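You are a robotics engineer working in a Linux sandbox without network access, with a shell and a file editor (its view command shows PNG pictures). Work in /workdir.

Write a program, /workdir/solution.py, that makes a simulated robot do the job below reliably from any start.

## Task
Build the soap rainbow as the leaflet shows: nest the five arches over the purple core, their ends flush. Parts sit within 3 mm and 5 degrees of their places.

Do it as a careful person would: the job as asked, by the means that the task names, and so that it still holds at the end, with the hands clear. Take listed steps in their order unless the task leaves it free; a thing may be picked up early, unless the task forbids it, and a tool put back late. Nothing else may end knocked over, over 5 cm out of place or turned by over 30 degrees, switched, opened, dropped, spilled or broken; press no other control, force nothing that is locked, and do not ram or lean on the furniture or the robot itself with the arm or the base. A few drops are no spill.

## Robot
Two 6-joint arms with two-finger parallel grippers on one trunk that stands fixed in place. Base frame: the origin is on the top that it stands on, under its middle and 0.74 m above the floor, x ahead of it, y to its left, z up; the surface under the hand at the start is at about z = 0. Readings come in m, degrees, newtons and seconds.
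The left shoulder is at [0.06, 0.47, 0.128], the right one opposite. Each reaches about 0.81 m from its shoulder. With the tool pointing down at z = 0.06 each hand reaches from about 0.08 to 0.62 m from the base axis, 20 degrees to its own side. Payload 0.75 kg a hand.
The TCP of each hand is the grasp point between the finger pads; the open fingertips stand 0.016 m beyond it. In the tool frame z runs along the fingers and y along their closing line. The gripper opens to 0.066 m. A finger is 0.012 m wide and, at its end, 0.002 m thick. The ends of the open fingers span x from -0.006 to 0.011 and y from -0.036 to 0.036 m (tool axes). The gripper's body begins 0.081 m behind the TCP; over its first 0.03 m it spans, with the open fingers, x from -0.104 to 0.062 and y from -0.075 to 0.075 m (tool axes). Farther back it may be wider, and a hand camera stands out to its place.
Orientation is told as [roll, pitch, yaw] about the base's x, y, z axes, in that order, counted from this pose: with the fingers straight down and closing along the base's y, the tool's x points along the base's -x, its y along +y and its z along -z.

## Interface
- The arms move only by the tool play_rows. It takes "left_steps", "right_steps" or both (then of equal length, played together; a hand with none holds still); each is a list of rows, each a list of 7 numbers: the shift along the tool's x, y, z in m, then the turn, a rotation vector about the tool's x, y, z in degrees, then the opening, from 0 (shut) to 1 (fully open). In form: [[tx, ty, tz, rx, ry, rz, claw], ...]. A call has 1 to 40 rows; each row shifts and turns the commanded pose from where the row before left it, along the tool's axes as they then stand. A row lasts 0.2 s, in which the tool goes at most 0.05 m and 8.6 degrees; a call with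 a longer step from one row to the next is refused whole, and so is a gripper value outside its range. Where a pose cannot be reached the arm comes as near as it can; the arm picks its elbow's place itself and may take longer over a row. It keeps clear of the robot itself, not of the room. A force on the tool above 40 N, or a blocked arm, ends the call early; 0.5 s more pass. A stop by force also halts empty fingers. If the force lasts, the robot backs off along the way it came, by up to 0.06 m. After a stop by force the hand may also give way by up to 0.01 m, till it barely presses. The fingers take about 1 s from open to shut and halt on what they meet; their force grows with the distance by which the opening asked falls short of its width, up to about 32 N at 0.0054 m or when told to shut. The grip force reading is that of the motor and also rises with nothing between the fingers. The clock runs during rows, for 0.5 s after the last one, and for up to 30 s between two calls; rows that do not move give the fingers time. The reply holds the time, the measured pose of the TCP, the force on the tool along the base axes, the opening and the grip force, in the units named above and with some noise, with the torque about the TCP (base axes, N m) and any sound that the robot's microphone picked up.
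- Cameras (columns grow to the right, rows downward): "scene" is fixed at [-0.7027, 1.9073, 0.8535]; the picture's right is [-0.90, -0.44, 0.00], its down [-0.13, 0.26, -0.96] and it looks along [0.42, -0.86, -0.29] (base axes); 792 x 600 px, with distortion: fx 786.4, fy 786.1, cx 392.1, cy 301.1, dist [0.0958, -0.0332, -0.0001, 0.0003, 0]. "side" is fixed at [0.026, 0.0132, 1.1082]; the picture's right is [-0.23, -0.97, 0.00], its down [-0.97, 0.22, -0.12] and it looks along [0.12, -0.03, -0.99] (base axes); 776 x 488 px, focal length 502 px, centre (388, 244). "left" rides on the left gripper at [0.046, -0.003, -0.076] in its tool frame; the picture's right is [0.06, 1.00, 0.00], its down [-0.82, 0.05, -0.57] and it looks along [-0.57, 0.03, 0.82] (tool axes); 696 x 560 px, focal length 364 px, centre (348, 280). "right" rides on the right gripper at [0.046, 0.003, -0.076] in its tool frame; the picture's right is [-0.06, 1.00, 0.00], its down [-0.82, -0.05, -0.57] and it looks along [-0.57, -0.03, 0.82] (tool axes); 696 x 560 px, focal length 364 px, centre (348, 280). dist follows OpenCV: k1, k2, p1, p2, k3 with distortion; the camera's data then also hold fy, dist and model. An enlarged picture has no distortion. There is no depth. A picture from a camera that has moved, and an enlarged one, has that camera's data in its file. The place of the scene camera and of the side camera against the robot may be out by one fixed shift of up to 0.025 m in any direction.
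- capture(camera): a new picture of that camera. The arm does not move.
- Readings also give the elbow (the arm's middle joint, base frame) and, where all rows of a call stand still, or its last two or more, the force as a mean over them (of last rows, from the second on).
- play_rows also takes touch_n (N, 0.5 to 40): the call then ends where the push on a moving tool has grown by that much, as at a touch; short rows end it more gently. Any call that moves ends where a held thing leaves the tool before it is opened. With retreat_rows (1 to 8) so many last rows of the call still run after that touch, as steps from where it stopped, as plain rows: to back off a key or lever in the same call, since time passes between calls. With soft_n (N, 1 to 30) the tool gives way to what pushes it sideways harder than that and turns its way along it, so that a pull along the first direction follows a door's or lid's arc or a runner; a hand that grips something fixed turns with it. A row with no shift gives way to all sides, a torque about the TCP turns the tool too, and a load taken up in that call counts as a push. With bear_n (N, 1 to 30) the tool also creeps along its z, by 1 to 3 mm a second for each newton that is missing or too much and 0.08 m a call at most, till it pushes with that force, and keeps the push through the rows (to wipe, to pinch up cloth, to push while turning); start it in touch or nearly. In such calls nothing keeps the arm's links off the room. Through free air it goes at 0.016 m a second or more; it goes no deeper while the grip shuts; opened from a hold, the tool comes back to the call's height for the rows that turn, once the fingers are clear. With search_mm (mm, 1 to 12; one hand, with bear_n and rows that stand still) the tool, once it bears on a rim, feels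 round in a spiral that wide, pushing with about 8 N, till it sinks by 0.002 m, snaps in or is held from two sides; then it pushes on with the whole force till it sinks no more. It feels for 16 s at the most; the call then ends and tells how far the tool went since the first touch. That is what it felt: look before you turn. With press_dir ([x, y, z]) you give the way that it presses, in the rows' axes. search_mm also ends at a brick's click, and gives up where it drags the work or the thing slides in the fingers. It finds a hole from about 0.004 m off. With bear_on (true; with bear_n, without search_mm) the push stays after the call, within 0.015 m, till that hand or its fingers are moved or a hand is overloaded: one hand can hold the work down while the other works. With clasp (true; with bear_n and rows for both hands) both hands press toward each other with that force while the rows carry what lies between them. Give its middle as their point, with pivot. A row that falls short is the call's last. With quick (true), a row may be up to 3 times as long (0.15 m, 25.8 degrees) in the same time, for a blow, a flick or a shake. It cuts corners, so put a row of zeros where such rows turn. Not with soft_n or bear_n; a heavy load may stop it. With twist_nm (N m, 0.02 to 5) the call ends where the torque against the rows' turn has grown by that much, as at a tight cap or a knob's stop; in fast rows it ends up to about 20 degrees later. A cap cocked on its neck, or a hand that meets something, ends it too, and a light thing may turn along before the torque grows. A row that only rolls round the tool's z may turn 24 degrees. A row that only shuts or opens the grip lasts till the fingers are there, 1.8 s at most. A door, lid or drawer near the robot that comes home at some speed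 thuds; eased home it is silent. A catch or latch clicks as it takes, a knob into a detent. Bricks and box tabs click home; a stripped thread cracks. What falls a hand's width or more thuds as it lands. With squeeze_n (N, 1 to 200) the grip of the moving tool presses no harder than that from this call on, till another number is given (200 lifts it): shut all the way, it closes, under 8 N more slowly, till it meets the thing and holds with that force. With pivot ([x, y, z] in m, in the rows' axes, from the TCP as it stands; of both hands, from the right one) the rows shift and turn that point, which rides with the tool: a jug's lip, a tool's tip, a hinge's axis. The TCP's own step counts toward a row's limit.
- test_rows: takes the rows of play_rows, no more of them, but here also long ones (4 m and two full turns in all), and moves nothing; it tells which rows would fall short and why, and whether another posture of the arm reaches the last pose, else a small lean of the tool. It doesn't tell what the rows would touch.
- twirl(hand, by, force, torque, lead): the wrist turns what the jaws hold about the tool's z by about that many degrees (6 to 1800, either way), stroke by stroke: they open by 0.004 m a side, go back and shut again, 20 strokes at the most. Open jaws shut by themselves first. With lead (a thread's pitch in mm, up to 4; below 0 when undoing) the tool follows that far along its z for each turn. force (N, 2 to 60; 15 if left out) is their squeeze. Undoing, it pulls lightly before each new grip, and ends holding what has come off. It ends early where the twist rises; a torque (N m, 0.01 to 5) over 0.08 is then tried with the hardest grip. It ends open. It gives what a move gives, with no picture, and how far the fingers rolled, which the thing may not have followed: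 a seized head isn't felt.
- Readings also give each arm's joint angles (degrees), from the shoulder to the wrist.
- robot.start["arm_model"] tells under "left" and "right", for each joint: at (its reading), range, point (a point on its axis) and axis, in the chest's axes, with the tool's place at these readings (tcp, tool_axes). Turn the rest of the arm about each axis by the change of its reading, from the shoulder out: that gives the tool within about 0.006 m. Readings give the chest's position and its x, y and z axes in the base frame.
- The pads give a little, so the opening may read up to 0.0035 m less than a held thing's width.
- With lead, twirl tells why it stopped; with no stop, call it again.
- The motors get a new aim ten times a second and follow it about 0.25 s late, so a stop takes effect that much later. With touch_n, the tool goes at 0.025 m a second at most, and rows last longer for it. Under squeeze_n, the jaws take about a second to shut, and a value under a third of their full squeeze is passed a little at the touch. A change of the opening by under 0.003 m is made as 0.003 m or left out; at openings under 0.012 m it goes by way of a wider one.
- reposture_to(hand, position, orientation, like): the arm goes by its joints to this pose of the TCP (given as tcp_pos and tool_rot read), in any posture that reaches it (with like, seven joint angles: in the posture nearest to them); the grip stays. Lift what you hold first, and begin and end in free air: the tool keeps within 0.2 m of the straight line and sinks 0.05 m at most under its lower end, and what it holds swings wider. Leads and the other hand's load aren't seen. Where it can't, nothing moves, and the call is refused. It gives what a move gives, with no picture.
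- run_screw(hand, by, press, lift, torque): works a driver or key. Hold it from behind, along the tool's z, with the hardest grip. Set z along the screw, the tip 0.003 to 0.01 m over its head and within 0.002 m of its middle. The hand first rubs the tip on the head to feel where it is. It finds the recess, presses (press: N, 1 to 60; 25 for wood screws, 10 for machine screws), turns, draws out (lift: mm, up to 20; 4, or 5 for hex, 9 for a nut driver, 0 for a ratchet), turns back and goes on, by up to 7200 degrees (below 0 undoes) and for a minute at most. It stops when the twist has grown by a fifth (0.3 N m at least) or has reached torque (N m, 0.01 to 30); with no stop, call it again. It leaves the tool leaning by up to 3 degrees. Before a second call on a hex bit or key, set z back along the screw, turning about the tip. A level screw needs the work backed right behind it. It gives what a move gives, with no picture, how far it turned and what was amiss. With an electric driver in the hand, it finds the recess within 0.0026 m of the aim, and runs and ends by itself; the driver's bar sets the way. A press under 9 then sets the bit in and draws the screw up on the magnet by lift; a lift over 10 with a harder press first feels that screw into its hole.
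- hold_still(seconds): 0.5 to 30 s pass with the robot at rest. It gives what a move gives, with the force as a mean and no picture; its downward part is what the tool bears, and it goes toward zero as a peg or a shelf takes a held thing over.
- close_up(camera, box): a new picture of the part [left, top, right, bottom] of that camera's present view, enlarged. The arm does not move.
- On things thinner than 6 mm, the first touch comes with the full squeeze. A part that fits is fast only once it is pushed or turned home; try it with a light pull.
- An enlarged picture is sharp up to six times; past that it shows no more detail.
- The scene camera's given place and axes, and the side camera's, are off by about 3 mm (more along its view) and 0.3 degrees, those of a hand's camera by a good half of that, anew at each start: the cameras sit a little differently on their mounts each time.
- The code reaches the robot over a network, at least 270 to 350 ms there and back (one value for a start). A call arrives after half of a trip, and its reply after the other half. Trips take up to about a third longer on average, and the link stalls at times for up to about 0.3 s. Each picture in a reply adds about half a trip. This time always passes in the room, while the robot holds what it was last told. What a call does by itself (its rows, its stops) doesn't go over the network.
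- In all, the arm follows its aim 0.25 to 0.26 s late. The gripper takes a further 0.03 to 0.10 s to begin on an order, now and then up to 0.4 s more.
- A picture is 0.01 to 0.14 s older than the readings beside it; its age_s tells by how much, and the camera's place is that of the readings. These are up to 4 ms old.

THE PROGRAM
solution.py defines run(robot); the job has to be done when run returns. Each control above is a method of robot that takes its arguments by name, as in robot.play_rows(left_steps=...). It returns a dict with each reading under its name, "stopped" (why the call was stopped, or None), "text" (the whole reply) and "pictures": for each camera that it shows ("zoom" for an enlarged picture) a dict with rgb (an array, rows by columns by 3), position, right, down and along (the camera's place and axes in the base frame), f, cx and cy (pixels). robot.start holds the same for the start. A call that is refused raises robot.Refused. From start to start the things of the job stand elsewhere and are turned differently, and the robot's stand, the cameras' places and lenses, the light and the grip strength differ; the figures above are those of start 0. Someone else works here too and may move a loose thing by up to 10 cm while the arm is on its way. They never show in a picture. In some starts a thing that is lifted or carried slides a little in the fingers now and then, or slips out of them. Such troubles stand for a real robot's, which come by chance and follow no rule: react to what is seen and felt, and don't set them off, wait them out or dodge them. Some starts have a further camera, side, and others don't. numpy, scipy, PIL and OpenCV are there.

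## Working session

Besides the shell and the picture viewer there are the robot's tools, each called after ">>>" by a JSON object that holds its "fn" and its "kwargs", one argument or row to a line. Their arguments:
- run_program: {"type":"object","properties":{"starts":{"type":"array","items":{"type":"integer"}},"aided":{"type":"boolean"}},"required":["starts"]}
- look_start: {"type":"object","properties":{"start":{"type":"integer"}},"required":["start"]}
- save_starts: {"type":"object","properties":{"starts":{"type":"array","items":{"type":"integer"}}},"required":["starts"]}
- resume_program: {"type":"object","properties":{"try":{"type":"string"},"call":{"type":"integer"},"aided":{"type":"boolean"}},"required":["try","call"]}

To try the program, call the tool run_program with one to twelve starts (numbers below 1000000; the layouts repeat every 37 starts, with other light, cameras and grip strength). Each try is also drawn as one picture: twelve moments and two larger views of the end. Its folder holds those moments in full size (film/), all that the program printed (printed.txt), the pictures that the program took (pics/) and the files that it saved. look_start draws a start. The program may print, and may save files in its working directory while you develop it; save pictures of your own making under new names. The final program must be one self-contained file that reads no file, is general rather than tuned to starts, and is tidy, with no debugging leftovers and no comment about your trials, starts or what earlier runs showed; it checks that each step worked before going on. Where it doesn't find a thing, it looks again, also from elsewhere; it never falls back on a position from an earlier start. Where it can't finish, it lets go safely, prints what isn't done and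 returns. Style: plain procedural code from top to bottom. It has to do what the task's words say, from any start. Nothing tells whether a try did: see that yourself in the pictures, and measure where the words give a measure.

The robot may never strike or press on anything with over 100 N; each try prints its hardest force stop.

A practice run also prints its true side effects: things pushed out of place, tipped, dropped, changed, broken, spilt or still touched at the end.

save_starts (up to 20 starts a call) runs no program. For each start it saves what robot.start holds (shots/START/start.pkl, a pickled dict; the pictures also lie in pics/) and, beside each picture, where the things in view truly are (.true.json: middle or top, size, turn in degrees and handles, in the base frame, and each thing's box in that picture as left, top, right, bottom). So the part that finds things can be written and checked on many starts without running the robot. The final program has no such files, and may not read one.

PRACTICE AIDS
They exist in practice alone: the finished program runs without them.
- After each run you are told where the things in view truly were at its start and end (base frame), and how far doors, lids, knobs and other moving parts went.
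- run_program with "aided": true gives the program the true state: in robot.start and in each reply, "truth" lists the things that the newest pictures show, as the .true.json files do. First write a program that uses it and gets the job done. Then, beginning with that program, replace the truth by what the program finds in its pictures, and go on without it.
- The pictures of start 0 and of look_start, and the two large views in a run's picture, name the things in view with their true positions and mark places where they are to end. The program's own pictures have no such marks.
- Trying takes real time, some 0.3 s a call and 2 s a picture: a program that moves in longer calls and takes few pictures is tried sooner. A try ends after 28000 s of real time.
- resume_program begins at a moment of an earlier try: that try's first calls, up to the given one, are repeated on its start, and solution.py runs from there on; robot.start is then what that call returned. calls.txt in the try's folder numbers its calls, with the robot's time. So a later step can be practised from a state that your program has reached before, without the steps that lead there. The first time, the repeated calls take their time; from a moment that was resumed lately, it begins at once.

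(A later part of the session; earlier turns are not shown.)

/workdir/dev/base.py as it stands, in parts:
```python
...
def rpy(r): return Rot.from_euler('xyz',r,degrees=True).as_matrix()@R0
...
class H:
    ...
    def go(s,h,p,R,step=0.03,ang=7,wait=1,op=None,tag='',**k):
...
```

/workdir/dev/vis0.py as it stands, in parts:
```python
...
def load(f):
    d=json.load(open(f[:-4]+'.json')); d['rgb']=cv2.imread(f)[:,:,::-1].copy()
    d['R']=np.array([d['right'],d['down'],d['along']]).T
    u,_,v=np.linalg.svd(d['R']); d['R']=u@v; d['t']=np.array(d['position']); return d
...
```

View /workdir/v/s.png

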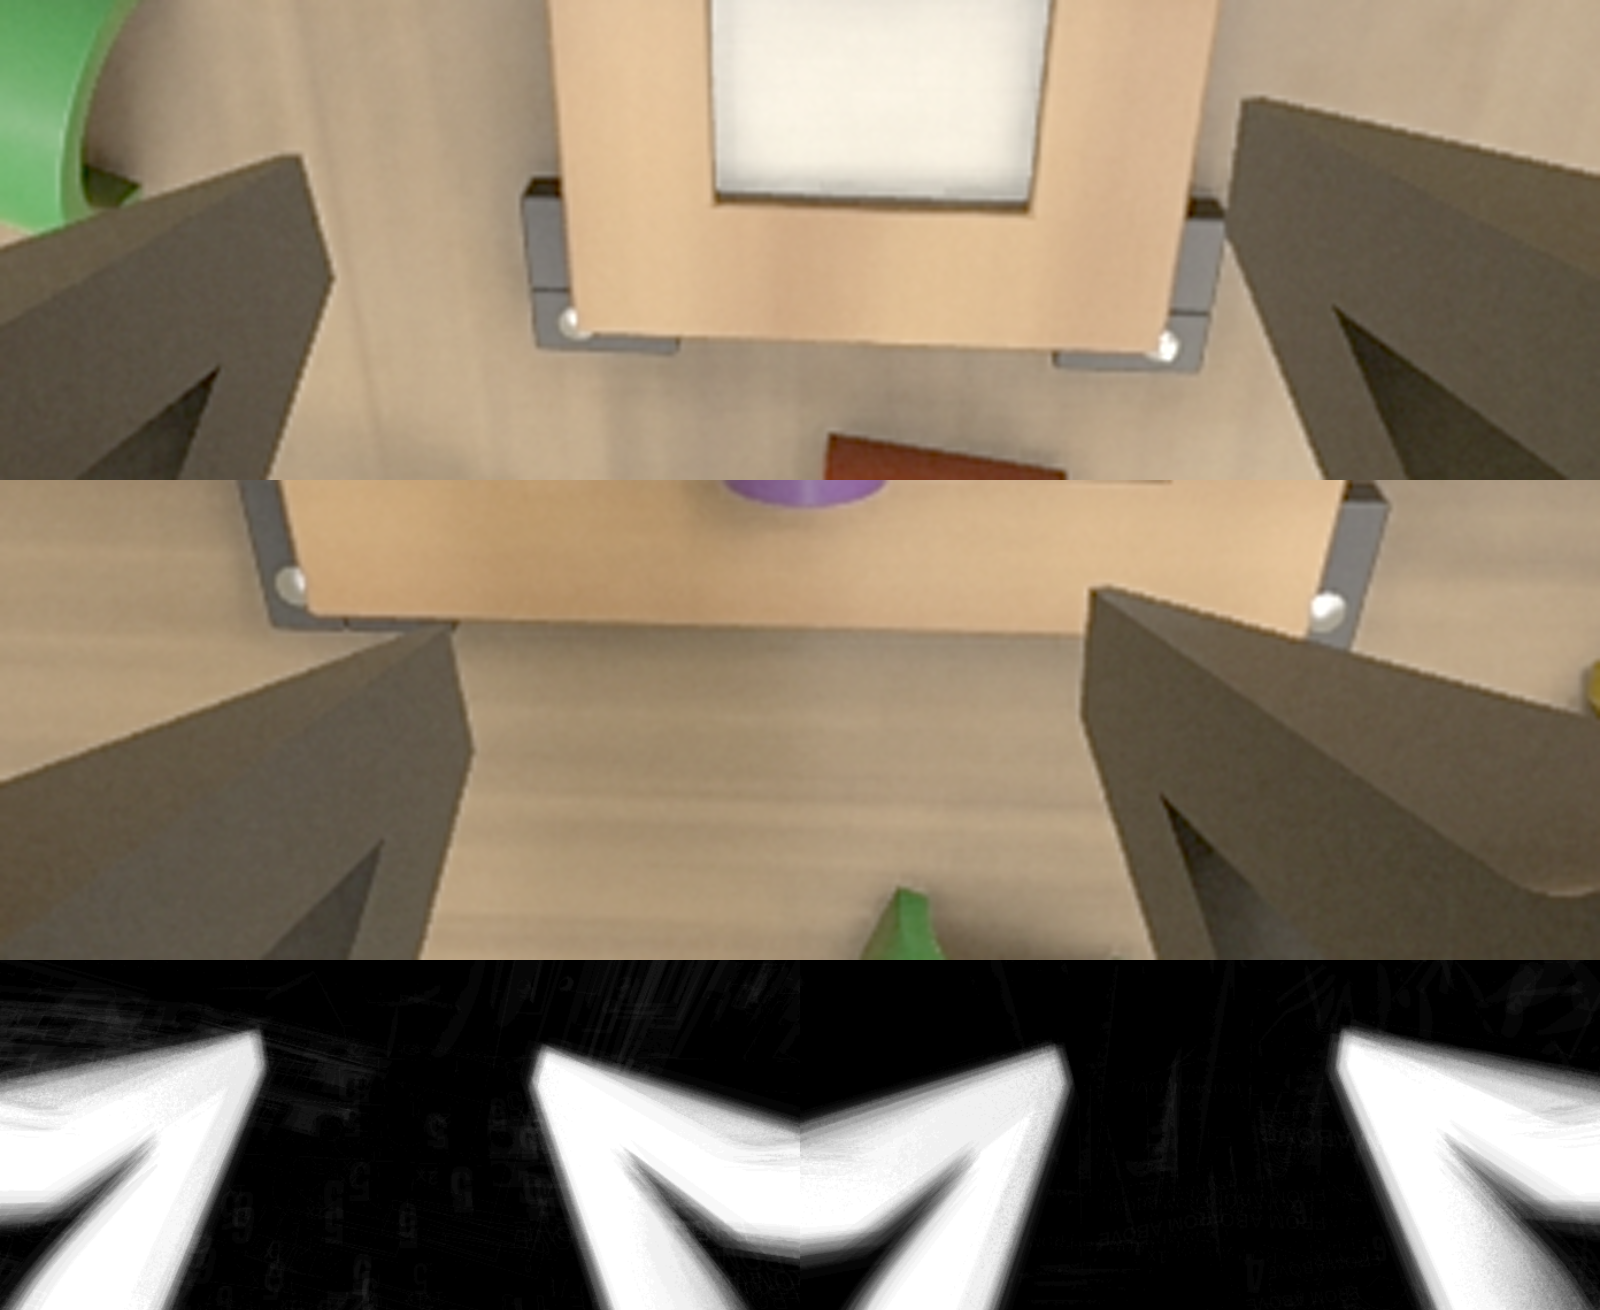

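```bash
cd /workdir; cat > dev/col.py <<'E'
import cv2,numpy as np,pickle,json
np.set_printoptions(linewidth=200,suppress=True,precision=2)
S={}
canvas=np.full((900,1500,3),255,np.uint8)
col=dict(blue=(255,0,0),green=(0,160,0),yellow=(0,200,220),orange=(0,120,255),red=(0,0,220),rainbow=(160,0,160))
for i in range(37):
    s=pickle.load(open(f'shots/{i}/start.pkl','rb'))
    for c in('left','right','side'):
        im=cv2.GaussianBlur(s['pictures'][c]['rgb'].astype(np.float32),(0,0),1)
        hsv=cv2.cvtColor(im/255,cv2.COLOR_RGB2HSV)
        for t in json.load(open(f'shots/{i}/pics/000_{c}.true.json'))['things']:
            if 'box' in t and ('arch' in t['name'] or 'mould' in t['name']):
                l,tp,r,b=np.maximum(t['box'],0); n=t['name'].split()[0]
                w,h=r-l,b-tp
                x=hsv[tp+h//3:b-h//3,l+w//3:r-w//3] if n!='rainbow' else hsv[tp:b,l:r]
                x=x.reshape(-1,3); x=x[x[:,2]>.2]
                if len(x)<30: continue
                if n!='rainbow' and min(l,tp)>0: S.setdefault(n,[]).append(np.median(x,0))
                for p in x[np.random.randint(0,len(x),60)]: cv2.circle(canvas,(int(((p[0]+30)%360)*4),int(899-p[1]*880)),1,col[n],-1)
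        if c!='side':
            x=hsv[:190].reshape(-1,3); S.setdefault('table',[]).append(np.median(x,0))
            for p in x[np.random.randint(0,len(x),60)]: cv2.circle(canvas,(int(((p[0]+30)%360)*4),int(899-p[1]*880)),1,(90,90,90),-1)
for n,v in S.items():
    v=np.array(v); v[:,0]=(v[:,0]+30)%360-30; print(n,len(v),np.percentile(v,[0,5,50,95,100],axis=0).T)
for h in range(-30,330,10): cv2.putText(canvas,str(h),((h+30)*4,890),0,.4,(0,0,0))
for s in range(1,10): cv2.putText(canvas,str(s/10),(0,int(899-s*88)),0,.4,(0,0,0))
cv2.imwrite('v/s.png',canvas)
E
python3 dev/col.py
```

```text
table 74 [[29.91 31.14 34.04 38.28 43.43]
 [ 0.26  0.33  0.41  0.47  0.52]
 [ 0.37  0.39  0.47  0.62  0.66]]
blue 54 [[221.12 221.42 222.84 225.18 226.12]
 [  0.4    0.44   0.57   0.67   0.71]
 [  0.38   0.41   0.53   0.69   0.79]]
green 46 [[103.7  110.55 119.45 127.35 127.87]
 [  0.29   0.39   0.5    0.57   0.6 ]
 [  0.32   0.4    0.49   0.68   0.77]]
yellow 56 [[44.93 45.55 49.22 54.82 56.9 ]
 [ 0.58  0.65  0.8   0.9   0.91]
 [ 0.65  0.67  0.79  0.99  1.  ]]
orange 54 [[21.59 22.28 25.08 27.31 29.07]
 [ 0.37  0.61  0.78  0.86  0.9 ]
 [ 0.24  0.57  0.76  0.97  0.99]]
red 52 [[ 2.74  3.02  4.97 17.26 29.82]
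 [ 0.44  0.51  0.65  0.83  0.88]
 [ 0.24  0.34  0.68  0.92  0.98]]
```

View /workdir/v/s.png

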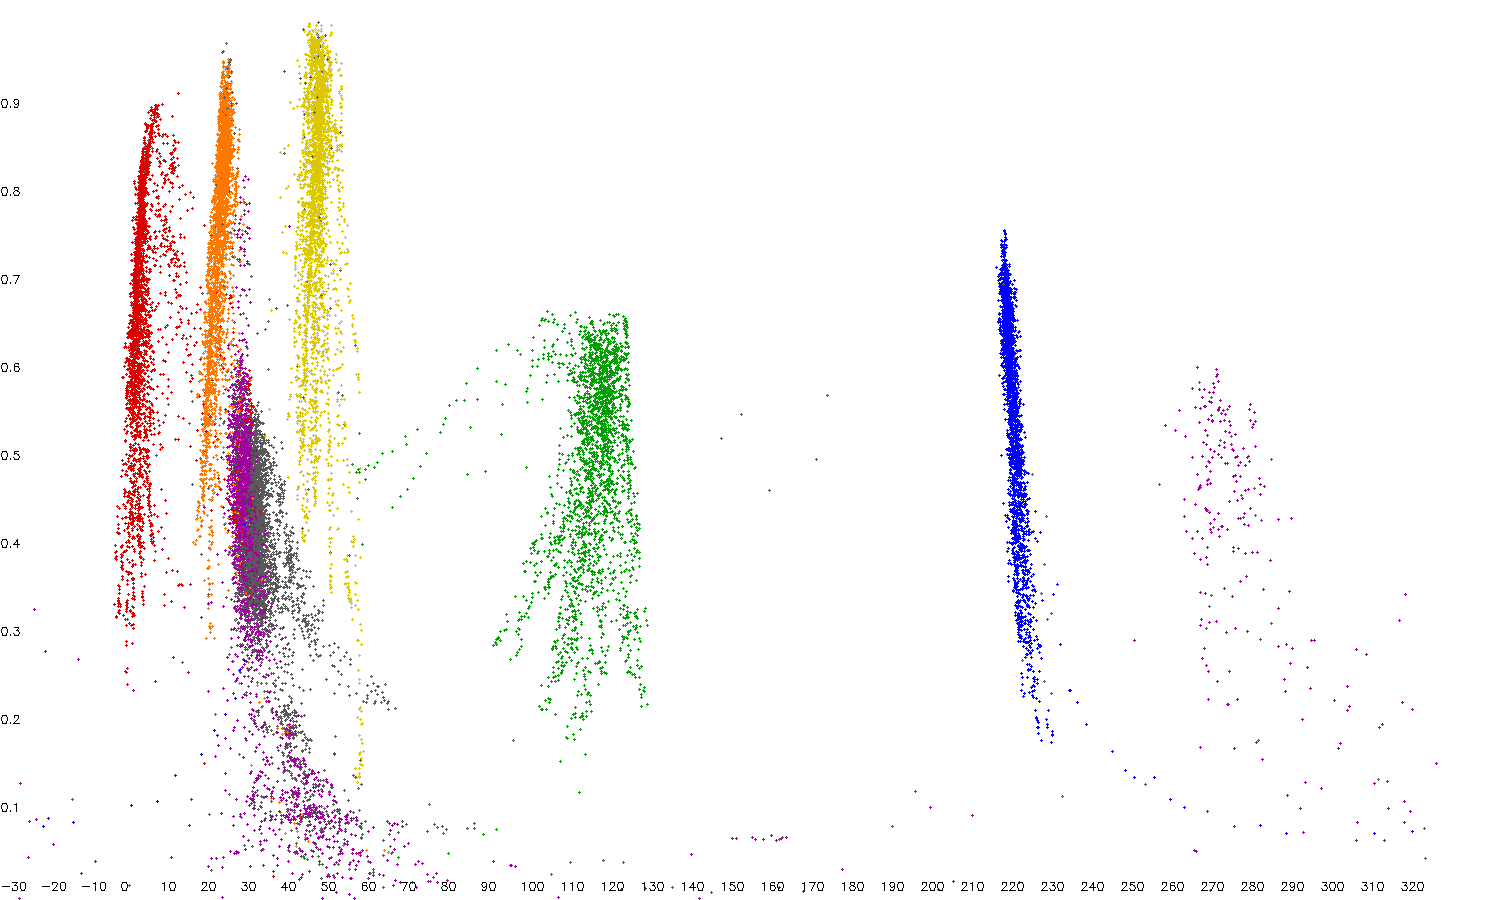

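```bash
cd /workdir; python3 - <<'E'
import json,numpy as np
A=[];ds=[]
for i in range(37):
    T={}
    for c in('scene','side','left','right'):
        T.update({t['name']:t for t in json.load(open(f'shots/{i}/pics/000_{c}.true.json'))['things']})
    for n,t in T.items():
        if 'arch' in n:
            A.append((i,n.split()[0],*t['centre'][:2],t['size'][2],t['yaw']))
            if 'rainbow leaflet' in T:
                L=T['rainbow leaflet']; a=np.radians(L['yaw']); v=np.array(t['centre'][:2])-L['centre'][:2]
                if abs(v@[np.cos(a),np.sin(a)])<.28: ds.append((round(-(v@[-np.sin(a),np.cos(a)])-.0965,3),i,n))
print(sorted(ds)[:8])
open('dev/arches.py','w').write('ARCHES='+repr(A)+'\n')
E
cat > dev/e4.py <<'E'
def run(robot):
    h=H(robot)
    h.go('left',[0.28,0.42,0.28],rpy([0,0,0]))
    h.go('right',[0.28,-0.3,0.2],rpy([0,0,0]))
    out=[]
    for hand,by in(('right',-.47),('left',.47)):
        if hand=='left':
            h.go('right',[0.28,-0.42,0.28],rpy([0,0,0])); h.go('left',[0.28,0.25,0.2],rpy([0,0,0]))
        for i,n,x,y,z,yaw in ARCHES:
            d=np.hypot(x-.06,y-by)
            if d>.62 or (hand=='right' and .25<d<.55 and np.hypot(x,y)>.19): continue
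            if hand=='left' and np.hypot(x-.06,y+.47)<.55 and np.hypot(x,y)>.16: continue
            az=np.degrees(np.arctan2(y-by,x-.06)); res=[]
            for k in(0,180):
                Y=az+(yaw+k-az+180)%360-180
                p0,Rs=h.cmd[hand]; p=np.array([x,y,.13]); R=rpy([0,0,Y])
                rows=[[*map(float,Rs.T@(p-p0)),0,0,float(-Y/2),1],[0,0,0,0,0,float(-Y/2),1],[0,0,.13-z-.009,0,0,0,1]]
                r=robot.test_rows(**{hand+'_steps':rows}); res.append((round(Y),round(Y-az),r['text']))
            out.append((hand,i,n,x,y,round(d,3),res))
    pickle.dump(out,open('reach.pkl','wb'))
    print(len(out),out[:2])
E
cat dev/base.py dev/arches.py dev/e4.py > solution.py
```

```text
[(np.float64(0.055), 9, 'green soap arch'), (np.float64(0.061), 6, 'red soap arch'), (np.float64(0.064), 26, 'red soap arch'), (np.float64(0.065), 32, 'green soap arch'), (np.float64(0.067), 13, 'red soap arch'), (np.float64(0.069), 3, 'red soap arch'), (np.float64(0.071), 33, 'red soap arch'), (np.float64(0.072), 10, 'orange soap arch')]
```

>>> {"fn": "run_program", "kwargs": {
  "starts": [5],
  "aided": true
}}

```text
start 5: the program ran to its end; ended at 124 s after 324 calls; force stops 0; side effects: none; picture: runs/007_start5/film.png
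truly, at the start (base frame, m): blue soap arch middle [0.367, -0.247, 0.013], turned -2.0 degrees; green soap arch middle [0.378, -0.067, 0.017], turned -110.0 degrees; yellow soap arch middle [0.328, 0.052, 0.02], turned 10.0 degrees; orange soap arch middle [0.236, -0.258, 0.024], turned 172.0 degrees; red soap arch middle [0.231, 0.051, 0.027], turned -98.0 degrees; clamp frame middle [0.29, 0.188, 0.004], turned 0.0 degrees; rainbow mould middle [0.24, -0.1, 0.02], turned -90.0 degrees; teal letter block middle [0.315, 0.27, 0.021], turned -90.0 degrees; rainbow leaflet middle [0.569, -0.161, 0.133], turned -89.0 degrees; letter rack middle [0.315, 0.36, 0.006], turned -90.0 degrees; stamp leaflet middle [0.529, 0.36, 0.133], turned -90.0 degrees; soap stamp body middle [0.217, 0.36, 0.02], turned -90.0 degrees
truly, at the end (base frame, m): blue soap arch middle [0.367, -0.247, 0.013], turned -2.0 degrees; green soap arch middle [0.378, -0.067, 0.017], turned -110.0 degrees; yellow soap arch middle [0.328, 0.052, 0.02], turned 10.0 degrees; orange soap arch middle [0.236, -0.258, 0.024], turned 172.0 degrees; red soap arch middle [0.231, 0.051, 0.027], turned -98.0 degrees; teal letter block middle [0.315, 0.27, 0.021], turned -90.0 degrees; clamp frame middle [0.29, 0.188, 0.004], turned 0.0 degrees; letter rack middle [0.315, 0.36, 0.006], turned -90.0 degrees; soap stamp body middle [0.217, 0.36, 0.02], turned -90.0 degrees; stamp leaflet middle [0.529, 0.36, 0.133], turned -90.0 degrees; rainbow mould middle [0.24, -0.1, 0.02], turned -90.0 degrees; rainbow leaflet middle [0.569, -0.161, 0.133], turned -89.0 degrees
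1  left [0.28 0.42 0.28] err [0.1 1.8 0.1] [-0.8 -0.   0.2] F [5.2, -2.7, 3.7] op 0.0659 0.1
2  right [ 0.28 -0.3   0.2 ] err [ 1.6  1.7 -0.1] [-0.1  0.3  0.2] F [5.9, 5.6, 4.0] op 0.0659 0.0
3  right [ 0.28 -0.42  0.28] err [ 0.7 -0.7 -4.9] [ 0.3  1.  -0.1] F [-0.3, 1.8, -6.1] op 0.0659 0.1
4  left [0.28 0.25 0.2 ] err [-2.3  2.4  1.7] [-0.3  0.2  0.1] F [-3.6, 4.2, -1.9] op 0.0659 0.1
160 [('right', 0, 'blue', 0.262, -0.398, np.float64(0.214), [(-132, -152, 'every row is in reach'), (48, 28, 'every row is in reach')]), ('right', 0, 'orange', 0.202, -0.299, np.float64(0.222), [(97, 47, 'every row is in reach'), (-83, -133, 'every row is in reach')])]
```

```bash
cd /workdir; python3 - <<'E'
import pickle,re,numpy as np
o=pickle.load(open('runs/007_start5/reach.pkl','rb'))
def sh(t):
    if 'every' in t: return 'OK'
    t=t.split('(',1)[1]; t=re.sub(r'the arm would meet |short by | degrees|no clear posture reaches the last pose from here|row ','',t); return t[:70]
for hand,i,n,x,y,d,res in sorted(o,key=lambda r:(r[0],r[5])):
    if any('every' not in r[2] for r in res) and not (hand=='right' and d>.6): print(hand[0],i,n[:3],x,y,d,' | '.join(f'{r[0]},{r[1]}:{sh(r[2])}' for r in res))
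print(max(d for h,i,n,x,y,d,res in o if any('every' in r[2] for r in res)),min(d for h,i,n,x,y,d,res in o if any('every' in r[2] for r in res)))
print([(i,n,x,y) for h,i,n,x,y,d,res in o if np.hypot(x,y)<.125 and h=='right'])
E
```

```text
l 7 gre 0.105 0.12 0.353 -146,-63:1: the robot's body; 0.043 m and 13.0; ; it does with the tool turned  | 34,117:1: the robot's body; 0.042 m and 3.0; ; it does with the tool turned b
l 16 gre 0.132 0.062 0.414 -141,-61:1: the robot's body; 0.032 m and 9.0; ; it does with the tool turned b | 39,119:1: the robot's body; 0.031 m and 2.0; ; it does with the tool turned b
l 27 gre 0.123 0.035 0.44 -158,-76:1: the robot's body; 0.054 m and 16.0; ; it does with the tool turned  | 22,104:1: the robot's body; 0.051 m and 2.0; ; it does with the tool turned b
l 33 yel 0.108 0.033 0.44 65,149:1: the robot's body; 0.069 m and 8.0; ; it does with the tool turned b | -115,-31:1: the robot's body; 0.069 m and 14.0; ; it does with the tool turned 
l 21 yel 0.108 0.027 0.446 -90,-6:1: the robot's body; 0.072 m and 12.0; ; it does with the tool turned  | 90,174:1: the robot's body; 0.072 m and 12.0; ; it does with the tool turned 
l 22 gre 0.151 0.027 0.452 38,116:1: the robot's body; 0.018 m and 1.0; ; it does with the tool turned b | -142,-64:1: the robot's body; 0.021 m and 6.0; ; it does with the tool turned b
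l 3 gre 0.101 -0.001 0.473 -145,-60:1: the robot's body; 0.093 m and 21.0; ; it does with the tool turned  | 35,120:1: the robot's body; 0.091 m and 5.0; ; it does with the tool turned b
l 7 blu 0.097 -0.003 0.474 -243,-157:1: the robot's body; 0.098 m and 37.0; ; it does with the tool turned  | -63,23:1: the robot's body; 0.097 m and 10.0; ; it does with the tool turned 
l 17 gre 0.106 -0.004 0.476 24,108:1: the robot's body; 0.087 m and 4.0; ; it does with the tool turned b | -156,-72:1: the robot's body; 0.09 m and 23.0; ; it does with the tool turned b
l 36 gre 0.128 -0.003 0.478 2,84:1: the robot's body; 0.061 m and 0.0; ; it does with the tool turned b | -178,-96:1: the robot's body; 0.064 m and 19.0; ; it does with the tool turned 
l 20 gre 0.119 -0.011 0.485 -254,-171:1: the robot's body; 0.078 m and 31.0; ; it does with the tool turned  | -74,9:1: the robot's body; 0.074 m and 8.0; ; it does with the tool turned b
l 28 red 0.109 -0.015 0.487 -77,7:1: the robot's body; 0.088 m and 11.0; ; it does with the tool turned  | -257,-173:1: the robot's body; 0.091 m and 36.0; ; it does with the tool turned 
l 8 red 0.106 -0.018 0.49 -4,81:1: the robot's body; 0.093 m and 0.0; ; it does with the tool turned b | -184,-99:1: the robot's body; 0.097 m and 27.0; ; it does with the tool turned 
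l 31 gre 0.101 -0.02 0.492 -34,51:1: the robot's body; 0.1 m and 5.0; ; it does with the tool turned by  | -214,-129:1: the robot's body; 0.103 m and 34.0; ; it does with the tool turned 
l 9 yel 0.124 -0.029 0.503 -197,-114:1: the robot's body; 0.081 m and 24.0; ; it does with the tool turned  | -17,66:1: the robot's body; 0.077 m and 2.0; ; it does with the tool turned b
l 12 blu 0.098 -0.04 0.511 85,171:1: the robot's body; 0.114 m and 14.0; ; it does with the tool turned  | -95,-9:1: the robot's body; 0.114 m and 16.0; ; it does with the tool turned 
l 19 gre 0.134 -0.039 0.514 -119,-37:1: the robot's body; 0.068 m and 12.0; ; it does with the tool turned  | 61,143:1: the robot's body; 0.068 m and 6.0; ; it does with the tool turned b
l 34 gre 0.085 -0.062 0.533 -80,7:1: the robot's body; 0.137 m and 15.0; ; it does with the tool turned  | -260,-173:1: the robot's body; 0.141 m and 49.0; ; it does with the tool turned 
l 26 gre 0.083 -0.076 0.546 -242,-154:1: the robot's body; 0.151 m and 47.0; ) | -62,26:1: the robot's body; 0.148 m and 12.0; )
l 25 red 0.104 -0.079 0.551 -62,23:1: the robot's body; 0.126 m and 11.0; ; it does with the tool turned  | -242,-157:1: the robot's body; 0.128 m and 41.0; ; it does with the tool turned 
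l 13 blu 0.124 -0.081 0.555 -73,10:1: the robot's body; 0.102 m and 10.0; ; it does with the tool turned  | -253,-170:1: the robot's body; 0.104 m and 36.0; ; it does with the tool turned 
l 20 blu 0.071 -0.086 0.556 -89,0:1: the robot's body; 0.166 m and 19.0; ) | 91,180:1: the robot's body; 0.166 m and 19.0; )
l 33 ora 0.083 -0.094 0.564 -220,-132:1: the robot's body; 0.161 m and 44.0; ) | -40,48:1: the robot's body; 0.158 m and 8.0; )
l 16 blu 0.113 -0.101 0.573 -23,62:1: the robot's body; 0.126 m and 4.0; ; it does with the tool turned b | -203,-118:1: the robot's body; 0.131 m and 33.0; ; it does with the tool turned 
l 2 yel 0.091 -0.11 0.581 -113,-26:1: the robot's body; 0.157 m and 22.0; ) | 67,154:1: the robot's body; 0.157 m and 13.0; )
l 9 blu 0.075 -0.118 0.588 -18,71:1: the robot's body; 0.179 m and 4.0; ) | -198,-109:1: the robot's body; 0.181 m and 42.0; )
l 4 yel 0.088 -0.133 0.604 -94,-7:1: the robot's body; 0.173 m and 19.0; ) | 86,173:1: the robot's body; 0.173 m and 17.0; )
l 1 ora 0.031 -0.148 0.619 -12,81:1: the robot's body; 0.24 m and 3.0; ) | -192,-99:1: the robot's body; 0.241 m and 49.0; )
r 26 blu 0.027 -0.32 0.154 -22,-124:1: the robot's body; 0.072 m and 3.0; ) | 158,56:1: the robot's body; 0.073 m and 22.0; )
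r 2 ora 0.251 -0.405 0.202 -160,-179:3: joint 6 at its end (1 is at the shoulder); 0.061 m and 2.0; ; it do | 20,1:OK
r 30 gre 0.075 -0.262 0.209 8,-78:1: the robot's body; 0.035 m and 1.0; ; it does with the tool turned b | 188,102:1: the robot's body; 0.035 m and 16.0; ; it does with the tool turned 
r 24 ora 0.205 -0.314 0.213 44,-3:OK | 224,177:3: joint 6 at its end (1 is at the shoulder); 0.049 m and 1.0; ; it do
r 31 ora 0.087 -0.246 0.226 169,86:1: the robot's body; 0.028 m and 10.0; ; it does with the tool turned  | -11,-94:1: the robot's body; 0.026 m and 1.0; ; it does with the tool turned b
r 23 ora 0.067 -0.175 0.295 189,100:1: the robot's body; 0.067 m and 25.0; ; it does with the tool turned  | 9,-80:1: the robot's body; 0.065 m and 1.0; ; it does with the tool turned b
r 32 yel 0.069 -0.166 0.304 -76,-164:1: the robot's body; 0.066 m and 9.0; ; it does with the tool turned b | 104,16:1: the robot's body; 0.067 m and 13.0; ; it does with the tool turned 
r 27 blu 0.077 -0.155 0.315 -13,-100:1: the robot's body; 0.062 m and 1.0; ; it does with the tool turned b | 167,80:1: the robot's body; 0.063 m and 20.0; ; it does with the tool turned 
r 1 ora 0.031 -0.148 0.323 -12,-107:1: the robot's body; 0.109 m and 2.0; ) | 168,73:1: the robot's body; 0.11 m and 31.0; )
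r 12 red 0.104 -0.143 0.33 61,-21:1: the robot's body; 0.038 m and 5.0; ; it does with the tool turned b | 241,159:1: the robot's body; 0.038 m and 19.0; ; it does with the tool turned 
r 4 yel 0.088 -0.133 0.338 -94,-179:1: the robot's body; 0.057 m and 10.0; ; it does with the tool turned  | 86,1:1: the robot's body; 0.057 m and 9.0; ; it does with the tool turned b
r 9 blu 0.075 -0.118 0.352 -18,-106:1: the robot's body; 0.076 m and 3.0; ; it does with the tool turned b | 162,74:1: the robot's body; 0.079 m and 22.0; ; it does with the tool turned 
r 35 red 0.135 -0.122 0.356 -82,-160:1: the robot's body; 0.007 m and 1.0; ; it does with the tool turned b | 98,20:1: the robot's body; 0.008 m and 2.0; ; it does with the tool turned b
r 2 yel 0.091 -0.11 0.361 247,162:1: the robot's body; 0.064 m and 29.0; ; it does with the tool turned  | 67,-18:1: the robot's body; 0.063 m and 8.0; ; it does with the tool turned b
r 7 red 0.12 -0.113 0.362 47,-33:1: the robot's body; 0.028 m and 3.0; ; it does with the tool turned b | 227,147:1: the robot's body; 0.03 m and 13.0; ; it does with the tool turned b
r 16 blu 0.113 -0.101 0.373 -23,-105:1: the robot's body; 0.041 m and 2.0; ; it does with the tool turned b | 157,75:1: the robot's body; 0.044 m and 13.0; ; it does with the tool turned 
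r 33 ora 0.083 -0.094 0.377 140,54:1: the robot's body; 0.077 m and 19.0; ; it does with the tool turned  | -40,-126:1: the robot's body; 0.077 m and 5.0; ; it does with the tool turned b
r 20 blu 0.071 -0.086 0.384 -89,-177:1: the robot's body; 0.093 m and 14.0; ; it does with the tool turned  | 91,3:1: the robot's body; 0.093 m and 14.0; ; it does with the tool turned 
r 25 red 0.104 -0.079 0.393 -62,-146:1: the robot's body; 0.059 m and 6.0; ; it does with the tool turned b | 118,34:1: the robot's body; 0.06 m and 12.0; ; it does with the tool turned b
r 13 blu 0.124 -0.081 0.394 -73,-154:1: the robot's body; 0.035 m and 5.0; ; it does with the tool turned b | 107,26:1: the robot's body; 0.034 m and 7.0; ; it does with the tool turned b
r 26 gre 0.083 -0.076 0.395 118,31:1: the robot's body; 0.084 m and 16.0; ; it does with the tool turned  | -62,-149:1: the robot's body; 0.084 m and 8.0; ; it does with the tool turned b
r 34 gre 0.085 -0.062 0.409 -80,-166:1: the robot's body; 0.088 m and 11.0; ; it does with the tool turned  | 100,14:1: the robot's body; 0.088 m and 14.0; ; it does with the tool turned 
r 12 blu 0.098 -0.04 0.432 85,0:1: the robot's body; 0.083 m and 11.0; ; it does with the tool turned  | -95,-180:1: the robot's body; 0.083 m and 12.0; ; it does with the tool turned 
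r 19 gre 0.134 -0.039 0.437 241,161:1: the robot's body; 0.042 m and 16.0; ; it does with the tool turned  | 61,-19:1: the robot's body; 0.038 m and 4.0; ; it does with the tool turned b
r 9 yel 0.124 -0.029 0.446 163,81:1: the robot's body; 0.059 m and 15.0; ; it does with the tool turned  | -17,-99:1: the robot's body; 0.056 m and 1.0; ; it does with the tool turned b
r 31 gre 0.101 -0.02 0.452 -34,-119:1: the robot's body; 0.088 m and 4.0; ; it does with the tool turned b | 146,61:1: the robot's body; 0.088 m and 19.0; ; it does with the tool turned 
r 8 red 0.106 -0.018 0.454 -4,-88:1: the robot's body; 0.083 m and 0.0; ; it does with the tool turned b | 176,92:1: the robot's body; 0.086 m and 22.0; ; it does with the tool turned 
r 28 red 0.109 -0.015 0.458 -77,-161:1: the robot's body; 0.081 m and 10.0; ; it does with the tool turned  | 103,19:1: the robot's body; 0.081 m and 12.0; ; it does with the tool turned 
r 20 gre 0.119 -0.011 0.463 106,23:1: the robot's body; 0.07 m and 11.0; ; it does with the tool turned b | -74,-157:1: the robot's body; 0.07 m and 7.0; ; it does with the tool turned by
r 7 blu 0.097 -0.003 0.468 117,32:1: the robot's body; 0.1 m and 17.0; ; it does with the tool turned by | -63,-148:1: the robot's body; 0.1 m and 9.0; ; it does with the tool turned by 
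r 17 gre 0.106 -0.004 0.468 24,-60:1: the robot's body; 0.088 m and 4.0; ; it does with the tool turned b | 204,120:1: the robot's body; 0.094 m and 28.0; ; it does with the tool turned 
r 3 gre 0.101 -0.001 0.471 215,130:1: the robot's body; 0.1 m and 31.0; ; it does with the tool turned by | 35,-50:1: the robot's body; 0.097 m and 4.0; ; it does with the tool turned b
r 36 gre 0.128 -0.003 0.472 2,-80:1: the robot's body; 0.062 m and 0.0; ; it does with the tool turned b | 182,100:1: the robot's body; 0.066 m and 18.0; ; it does with the tool turned 
r 21 yel 0.108 0.027 0.499 -90,-174:1: the robot's body; 0.101 m and 12.0; ; it does with the tool turned  | 90,6:1: the robot's body; 0.101 m and 12.0; ; it does with the tool turned 
r 22 gre 0.151 0.027 0.505 38,-42:1: the robot's body; 0.044 m and 2.0; ; it does with the tool turned b | 218,138:1: the robot's body; 0.045 m and 13.0; ; it does with the tool turned 
r 33 yel 0.108 0.033 0.505 65,-20:1: the robot's body; 0.104 m and 9.0; ; it does with the tool turned b | 245,160:1: the robot's body; 0.107 m and 35.0; ; it does with the tool turned 
r 27 gre 0.123 0.035 0.509 202,119:1: the robot's body; 0.091 m and 25.0; ; it does with the tool turned  | 22,-61:1: the robot's body; 0.086 m and 2.0; ; it does with the tool turned b
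r 25 yel 0.153 0.051 0.529 -85,-165:1: the robot's body; 0.052 m and 5.0; ; it does with the tool turned b | 95,15:1: the robot's body; 0.052 m and 7.0; ; it does with the tool turned b
r 16 gre 0.132 0.062 0.537 219,137:1: the robot's body; 0.091 m and 25.0; ; it does with the tool turned  | 39,-43:1: the robot's body; 0.088 m and 4.0; ; it does with the tool turned b
r 35 yel 0.265 0.064 0.572 215,146:1: the arm is stretched; 0.004 m and 1.0; another posture of the arm r | 35,-34:1: the arm is stretched; 0.004 m and 0.0; another posture of the arm r
r 29 red 0.202 0.085 0.573 -76,-152:1: the arm is stretched; 0.005 m and 0.0; another posture of the arm r | 104,28:1: the arm is stretched; 0.005 m and 1.0; another posture of the arm r
r 28 gre 0.158 0.096 0.574 120,40:1: the robot's body; 0.069 m and 10.0; ; it does with the tool turned  | -60,-140:1: the robot's body; 0.069 m and 5.0; ; it does with the tool turned b
r 20 yel 0.362 0.019 0.575 37,-21:1: the arm is stretched; 0.007 m and 0.0; another posture of the arm r | 217,159:1: the arm is stretched; 0.008 m and 2.0; another posture of the arm r
r 11 red 0.257 0.072 0.577 144,74:1: the arm is stretched; 0.009 m and 2.0; another posture of the arm r | -36,-106:1: the arm is stretched; 0.009 m and 0.0; another posture of the arm r
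r 20 red 0.237 0.079 0.577 -17,-89:1: the arm is stretched; 0.01 m and 0.0; another posture of the arm re | 163,91:1: the arm is stretched; 0.009 m and 2.0; another posture of the arm r
r 9 red 0.163 0.1 0.579 22,-58:1: the robot's body; 0.064 m and 1.0; ; it does with the tool turned b | 202,122:1: the robot's body; 0.063 m and 15.0; ; it does with the tool turned 
r 16 red 0.316 0.053 0.582 186,122:1: the arm is stretched; 0.016 m and 4.0; another posture of the arm r | 6,-58:1: the arm is stretched; 0.015 m and 0.0; another posture of the arm r
r 28 yel 0.354 0.033 0.583 102,42:1: the arm is stretched; 0.016 m and 2.0; another posture of the arm r | -78,-138:1: the arm is stretched; 0.016 m and 2.0; another posture of the arm r
r 31 blu 0.386 0.013 0.583 -50,-106:1: the arm is stretched; 0.015 m and 1.0; another posture of the arm r | 130,74:1: the arm is stretched; 0.015 m and 3.0; another posture of the arm r
r 36 yel 0.34 0.043 0.584 6,-55:1: the arm is stretched; 0.018 m and 0.0; another posture of the arm r | 186,125:1: the arm is stretched; 0.019 m and 5.0; another posture of the arm r
r 5 yel 0.328 0.052 0.587 10,-53:1: the arm is stretched; 0.022 m and 0.0; another posture of the arm r | 190,127:1: the arm is stretched; 0.021 m and 5.0; another posture of the arm r
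r 27 red 0.341 0.047 0.588 150,89:1: the arm is stretched; 0.023 m and 5.0; another posture of the arm r | -30,-91:1: the arm is stretched; 0.023 m and 1.0; another posture of the arm r
r 13 ora 0.295 0.071 0.59 230,163:1: the arm is stretched; 0.026 m and 8.0; another posture of the arm r | 50,-17:1: the arm is stretched; 0.025 m and 2.0; another posture of the arm r
r 15 red 0.366 0.035 0.59 71,12:1: the arm is stretched; 0.025 m and 2.0; ; it does with the tool turn | -109,-168:1: the arm is stretched; 0.025 m and 4.0; ; it does with the tool turn
r 11 gre 0.365 0.036 0.591 -10,-69:1: the arm is stretched; 0.025 m and 0.0; another posture of the arm r | 170,111:1: the arm is stretched; 0.025 m and 6.0; another posture of the arm r
r 12 gre 0.389 0.021 0.591 -72,-128:1: the arm is stretched; 0.025 m and 3.0; another posture of the arm r | 108,52:1: the arm is stretched; 0.025 m and 4.0; another posture of the arm r
r 36 red 0.234 0.095 0.591 180,107:1: the arm is stretched; 0.026 m and 5.0; ; it does with the tool turn | 0,-73:1: the arm is stretched; 0.026 m and 0.0; ; it does with the tool turn
r 7 gre 0.105 0.12 0.592 214,128:1: the robot's body; 0.159 m and 37.0; ) | 34,-52:1: the robot's body; 0.155 m and 6.0; )
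r 33 gre 0.165 0.117 0.596 -86,-166:1: the robot's body; 0.069 m and 7.0; ; it does with the tool turned b | 94,14:1: the robot's body; 0.069 m and 7.0; ; it does with the tool turned b
r 6 red 0.384 0.032 0.597 57,0:1: the arm is stretched; 0.033 m and 3.0; ; it does with the tool turn | 237,180:1: the arm is stretched; 0.033 m and 10.0; ; it does with the tool tur
r 14 gre 0.27 0.09 0.598 78,9:1: the arm is stretched; 0.035 m and 3.0; ; it does with the tool turn | -102,-171:1: the arm is stretched; 0.035 m and 4.0; ; it does with the tool turn
r 0 red 0.351 0.053 0.599 186,125:1: the arm is stretched; 0.035 m and 8.0; ; it does with the tool turn | 6,-55:1: the arm is stretched; 0.034 m and 0.0; ; it does with the tool turn
0.571 0.163
[(3, 'green', 0.101, -0.001), (7, 'blue', 0.097, -0.003), (8, 'red', 0.106, -0.018), (12, 'blue', 0.098, -0.04), (17, 'green', 0.106, -0.004), (20, 'blue', 0.071, -0.086), (20, 'green', 0.119, -0.011), (21, 'yellow', 0.108, 0.027), (26, 'green', 0.083, -0.076), (28, 'red', 0.109, -0.015), (31, 'green', 0.101, -0.02), (33, 'yellow', 0.108, 0.033), (34, 'green', 0.085, -0.062)]
```

```bash
cd /workdir; python3 - <<'E'
import pickle,re,numpy as np
o=pickle.load(open('runs/007_start5/reach.pkl','rb'))
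k=0
for hand,i,n,x,y,d,res in o:
    if (hand,i,n) in[('right',3,'green'),('right',26,'blue'),('right',1,'orange')]: print(hand,i,n,x,y,res[0])
for hand,i,n,x,y,d,res in o:
    if 'body' in res[0][2]:
        m=re.search(r'turned by (.*)',res[0][2]); print(hand[0],x,y,m.group(1)[:45] if m else None,end=' | ')
        k+=1
        if k>14: break
print()
print([(h[0],x,y) for h,i,n,x,y,d,res in o if 'every' in res[0][2] and (np.hypot(x,y)<.33)])
E
```

```text
right 1 orange 0.031 -0.148 (-12, -107, "right hand would fall short: row 1, 2, 3 (row 1: the arm would meet the robot's body; short by 0.109 m and 2.0 degrees; no clear posture reaches the last pose from here)")
right 3 green 0.101 -0.001 (215, 130, "right hand would fall short: row 1, 2, 3 (row 1: the arm would meet the robot's body; short by 0.1 m and 31.0 degrees; no clear posture reaches the last pose from here; it does with the tool turned by [25.0, 17.0, 1.0] degrees about the base axes)")
right 26 blue 0.027 -0.32 (-22, -124, "right hand would fall short: row 1, 2, 3 (row 1: the arm would meet the robot's body; short by 0.072 m and 3.0 degrees; no clear posture reaches the last pose from here)")
r 0.031 -0.148 None | r 0.091 -0.11 [12.0, 28.0, 1.0] degrees about the base axes | r 0.101 -0.001 [25.0, 17.0, 1.0] degrees about the base axes | r 0.088 -0.133 [1.0, 15.0, 0.0] degrees about the base axes) | r 0.097 -0.003 [-14.0, 27.0, 0.0] degrees about the base axe | r 0.105 0.12 None | r 0.12 -0.113 [-11.0, 10.0, 0.0] degrees about the base axe | r 0.106 -0.018 [-20.0, 23.0, 0.0] degrees about the base axe | r 0.075 -0.118 [-14.0, 27.0, 0.0] degrees about the base axe | r 0.124 -0.029 [-7.0, 13.0, 0.0] degrees about the base axes | r 0.163 0.1 [14.0, 6.0, 0.0] degrees about the base axes) | r 0.098 -0.04 [-19.0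, 23.0, 0.0] degrees about the base axe | r 0.104 -0.143 [-4.0, 14.0, 0.0] degrees about the base axes | r 0.124 -0.081 [-4.0, 14.0, 0.0] degrees about the base axes | r 0.113 -0.101 [-6.0, 14.0, 0.0] degrees about the base axes | 
[('r', 0.161, -0.259), ('r', 0.286, 0.038), ('r', 0.2, 0.073), ('r', 0.174, -0.249), ('r', 0.227, 0.076), ('r', 0.173, -0.008), ('r', 0.176, -0.268), ('r', 0.282, 0.037), ('r', 0.142, -0.283), ('l', 0.291, 0.088), ('l', 0.286, 0.038), ('l', 0.245, 0.129), ('l', 0.163, 0.1), ('l', 0.2, 0.073), ('l', 0.308, 0.089), ('l', 0.257, 0.072), ('l', 0.295, 0.071), ('l', 0.27, 0.09), ('l', 0.227, 0.076), ('l', 0.316, 0.053), ('l', 0.308, 0.098), ('l', 0.312, 0.09), ('l', 0.237, 0.079), ('l', 0.282, 0.037), ('l', 0.158, 0.096), ('l', 0.202, 0.085), ('l', 0.165, 0.117), ('l', 0.265, 0.064), ('l', 0.234, 0.095)]
```

```bash
cd /workdir; cat > dev/e5.py <<'E'
import re
def test(h,hand,poses):
    rows=[]; p0,Rs=h.cmd[hand]
    for p,R in poses:
        p=np.array(p,float); rows.append([*map(float,Rs.T@(p-p0)),*map(float,np.degrees(Rot.from_matrix(Rs.T@R).as_rotvec())),1]); p0,Rs=p,R
    return h.r.test_rows(**{hand+'_steps':rows})['text']
def run(robot):
    h=H(robot)
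    h.go('left',[0.28,0.42,0.28],rpy([0,0,0]))
    h.go('right',[0.28,-0.3,0.2],rpy([0,0,0]))
    Y=[-.36,-.3,-.24,-.18,-.12,-.06,0,.04]
    print('y',Y)
    for z,rx,ry,yaw in[(.035,0,0,0),(.035,0,0,90),(.06,0,0,0),(.09,0,0,0),(.13,0,0,0),(.2,0,0,0),(.3,0,0,0),(.035,0,10,0),(.035,0,20,0),(.035,0,30,0),(.035,0,45,0),(.09,0,20,0),(.035,20,0,0),(.035,-20,0,0),(.035,40,0,0),(.035,-40,0,0),(.035,30,15,0),(.035,-30,15,0)]:
        o=[]
        R=Rot.from_rotvec([rx,ry,0],degrees=True).as_matrix()@rpy([0,0,yaw])
        for y in Y:
            t=test(h,'right',[([.24,y,z],R),([-.06,y,z],R)])
            m=re.search(r'\(row (\d): (.*?); short by ([\d.]+)',t)
            o.append('  free ' if not m else '%s%6.3f'%({'1':'!','2':''}[m.group(1)]+('b' if 'body' in m.group(2) else 's' if 'stretch' in m.group(2) else 'j' if 'joint' in m.group(2) else '?'),-.06+float(m.group(3))))
        print('%5.3f %3d %3d %3d'%(z,rx,ry,yaw),' '.join(o))
E
cat dev/base.py dev/e5.py > solution.py
```

```text
(no output)
```

>>> {"fn": "run_program", "kwargs": {
  "starts": [5],
  "aided": true
}}

```text
start 5: the program ran to its end; ended at 57 s after 146 calls; force stops 0; side effects: none; picture: runs/008_start5/film.png
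truly, at the start (base frame, m): blue soap arch middle [0.367, -0.247, 0.013], turned -2.0 degrees; green soap arch middle [0.378, -0.067, 0.017], turned -110.0 degrees; yellow soap arch middle [0.328, 0.052, 0.02], turned 10.0 degrees; orange soap arch middle [0.236, -0.258, 0.024], turned 172.0 degrees; red soap arch middle [0.231, 0.051, 0.027], turned -98.0 degrees; clamp frame middle [0.29, 0.188, 0.004], turned 0.0 degrees; rainbow mould middle [0.24, -0.1, 0.02], turned -90.0 degrees; teal letter block middle [0.315, 0.27, 0.021], turned -90.0 degrees; rainbow leaflet middle [0.569, -0.161, 0.133], turned -89.0 degrees; letter rack middle [0.315, 0.36, 0.006], turned -90.0 degrees; stamp leaflet middle [0.529, 0.36, 0.133], turned -90.0 degrees; soap stamp body middle [0.217, 0.36, 0.02], turned -90.0 degrees
truly, at the end (base frame, m): blue soap arch middle [0.367, -0.247, 0.013], turned -2.0 degrees; green soap arch middle [0.378, -0.067, 0.017], turned -110.0 degrees; yellow soap arch middle [0.328, 0.052, 0.02], turned 10.0 degrees; orange soap arch middle [0.236, -0.258, 0.024], turned 172.0 degrees; red soap arch middle [0.231, 0.051, 0.027], turned -98.0 degrees; rainbow mould middle [0.24, -0.1, 0.02], turned -90.0 degrees; soap stamp body middle [0.217, 0.36, 0.02], turned -90.0 degrees; letter rack middle [0.315, 0.36, 0.006], turned -90.0 degrees; teal letter block middle [0.315, 0.27, 0.021], turned -90.0 degrees; stamp leaflet middle [0.529, 0.36, 0.133], turned -90.0 degrees; rainbow leaflet middle [0.569, -0.161, 0.133], turned -89.0 degrees; clamp frame middle [0.29, 0.188, 0.004], turned 0.0 degrees
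1  left [0.28 0.42 0.28] err [-0.5  1.9  0. ] [-1.  -0.1  0.3] F [5.2, -2.6, 3.7] op 0.0659 0.1
2  right [ 0.28 -0.3   0.2 ] err [1.9 2.  0.4] [-0.   0.1  0.2] F [6.0, 6.1, 3.9] op 0.0659 0.0
y [-0.36, -0.3, -0.24, -0.18, -0.12, -0.06, 0, 0.04]
0.035   0   0   0 b 0.186 b 0.099 b 0.113 b 0.129 b 0.142 b 0.157 b 0.170 b 0.179
0.035   0   0  90 b 0.195 b 0.102 b 0.115 b 0.129 b 0.143 b 0.155 b 0.170 b 0.178
0.060   0   0   0 b 0.171 b 0.098 b 0.113 b 0.127 b 0.143 b 0.157 b 0.172 b 0.179
0.090   0   0   0 b 0.156 b 0.098 b 0.113 b 0.127 b 0.143 b 0.157 b 0.172 b 0.180
0.130   0   0   0 b 0.086 b 0.098 b 0.113 b 0.126 b 0.141 b 0.158 b 0.172 b 0.182
0.200   0   0   0 b 0.085 b 0.101 b 0.113 b 0.128 b 0.142 b 0.157 b 0.173 b 0.182
0.300   0   0   0 b 0.087 b 0.100 b 0.115 b 0.130 b 0.144 b 0.159 !j-0.035 !j 0.000
0.035   0  10   0 b 0.176 b 0.066 b 0.079 b 0.093 b 0.108 b 0.122 b 0.136 b 0.145
0.035   0  20   0 b 0.167 b 0.033 b 0.046 b 0.061 b 0.075 b 0.087 b 0.102 b 0.110
0.035   0  30   0 b 0.159 b 0.001 b 0.015 b 0.028 b 0.043 b 0.063 b 0.069 b 0.080
0.035   0  45   0 b 0.163 b 0.045 b-0.028 b-0.014 b-0.001 b 0.064 b 0.060 b 0.069
0.090   0  20   0 b 0.158 b 0.032 b 0.045 b 0.061 b 0.075 b 0.089 b 0.102 b 0.110
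0.035  20   0   0 b 0.191 b 0.159 b 0.096 b 0.112 b 0.126 b 0.141 b 0.155 b 0.163
0.035 -20   0   0 b 0.166 b 0.114 b 0.128 b 0.144 b 0.157 b 0.172 b 0.187 !j-0.049
0.035  40   0   0 b 0.192 b 0.177 b 0.084 b 0.098 b 0.112 b 0.127 b 0.139 b 0.149
0.035 -40   0   0 b 0.157 b 0.130 b 0.144 b 0.157 b 0.169 b 0.185 !j-0.033 !j 0.003
0.035  30  15   0 b 0.182 b 0.154 b 0.042 b 0.056 b 0.070 b 0.083 b 0.098 b 0.105
0.035 -30  15   0 b 0.156 b 0.074 b 0.087 b 0.101 b 0.116 b 0.130 !j-0.044 !j-0.006
```

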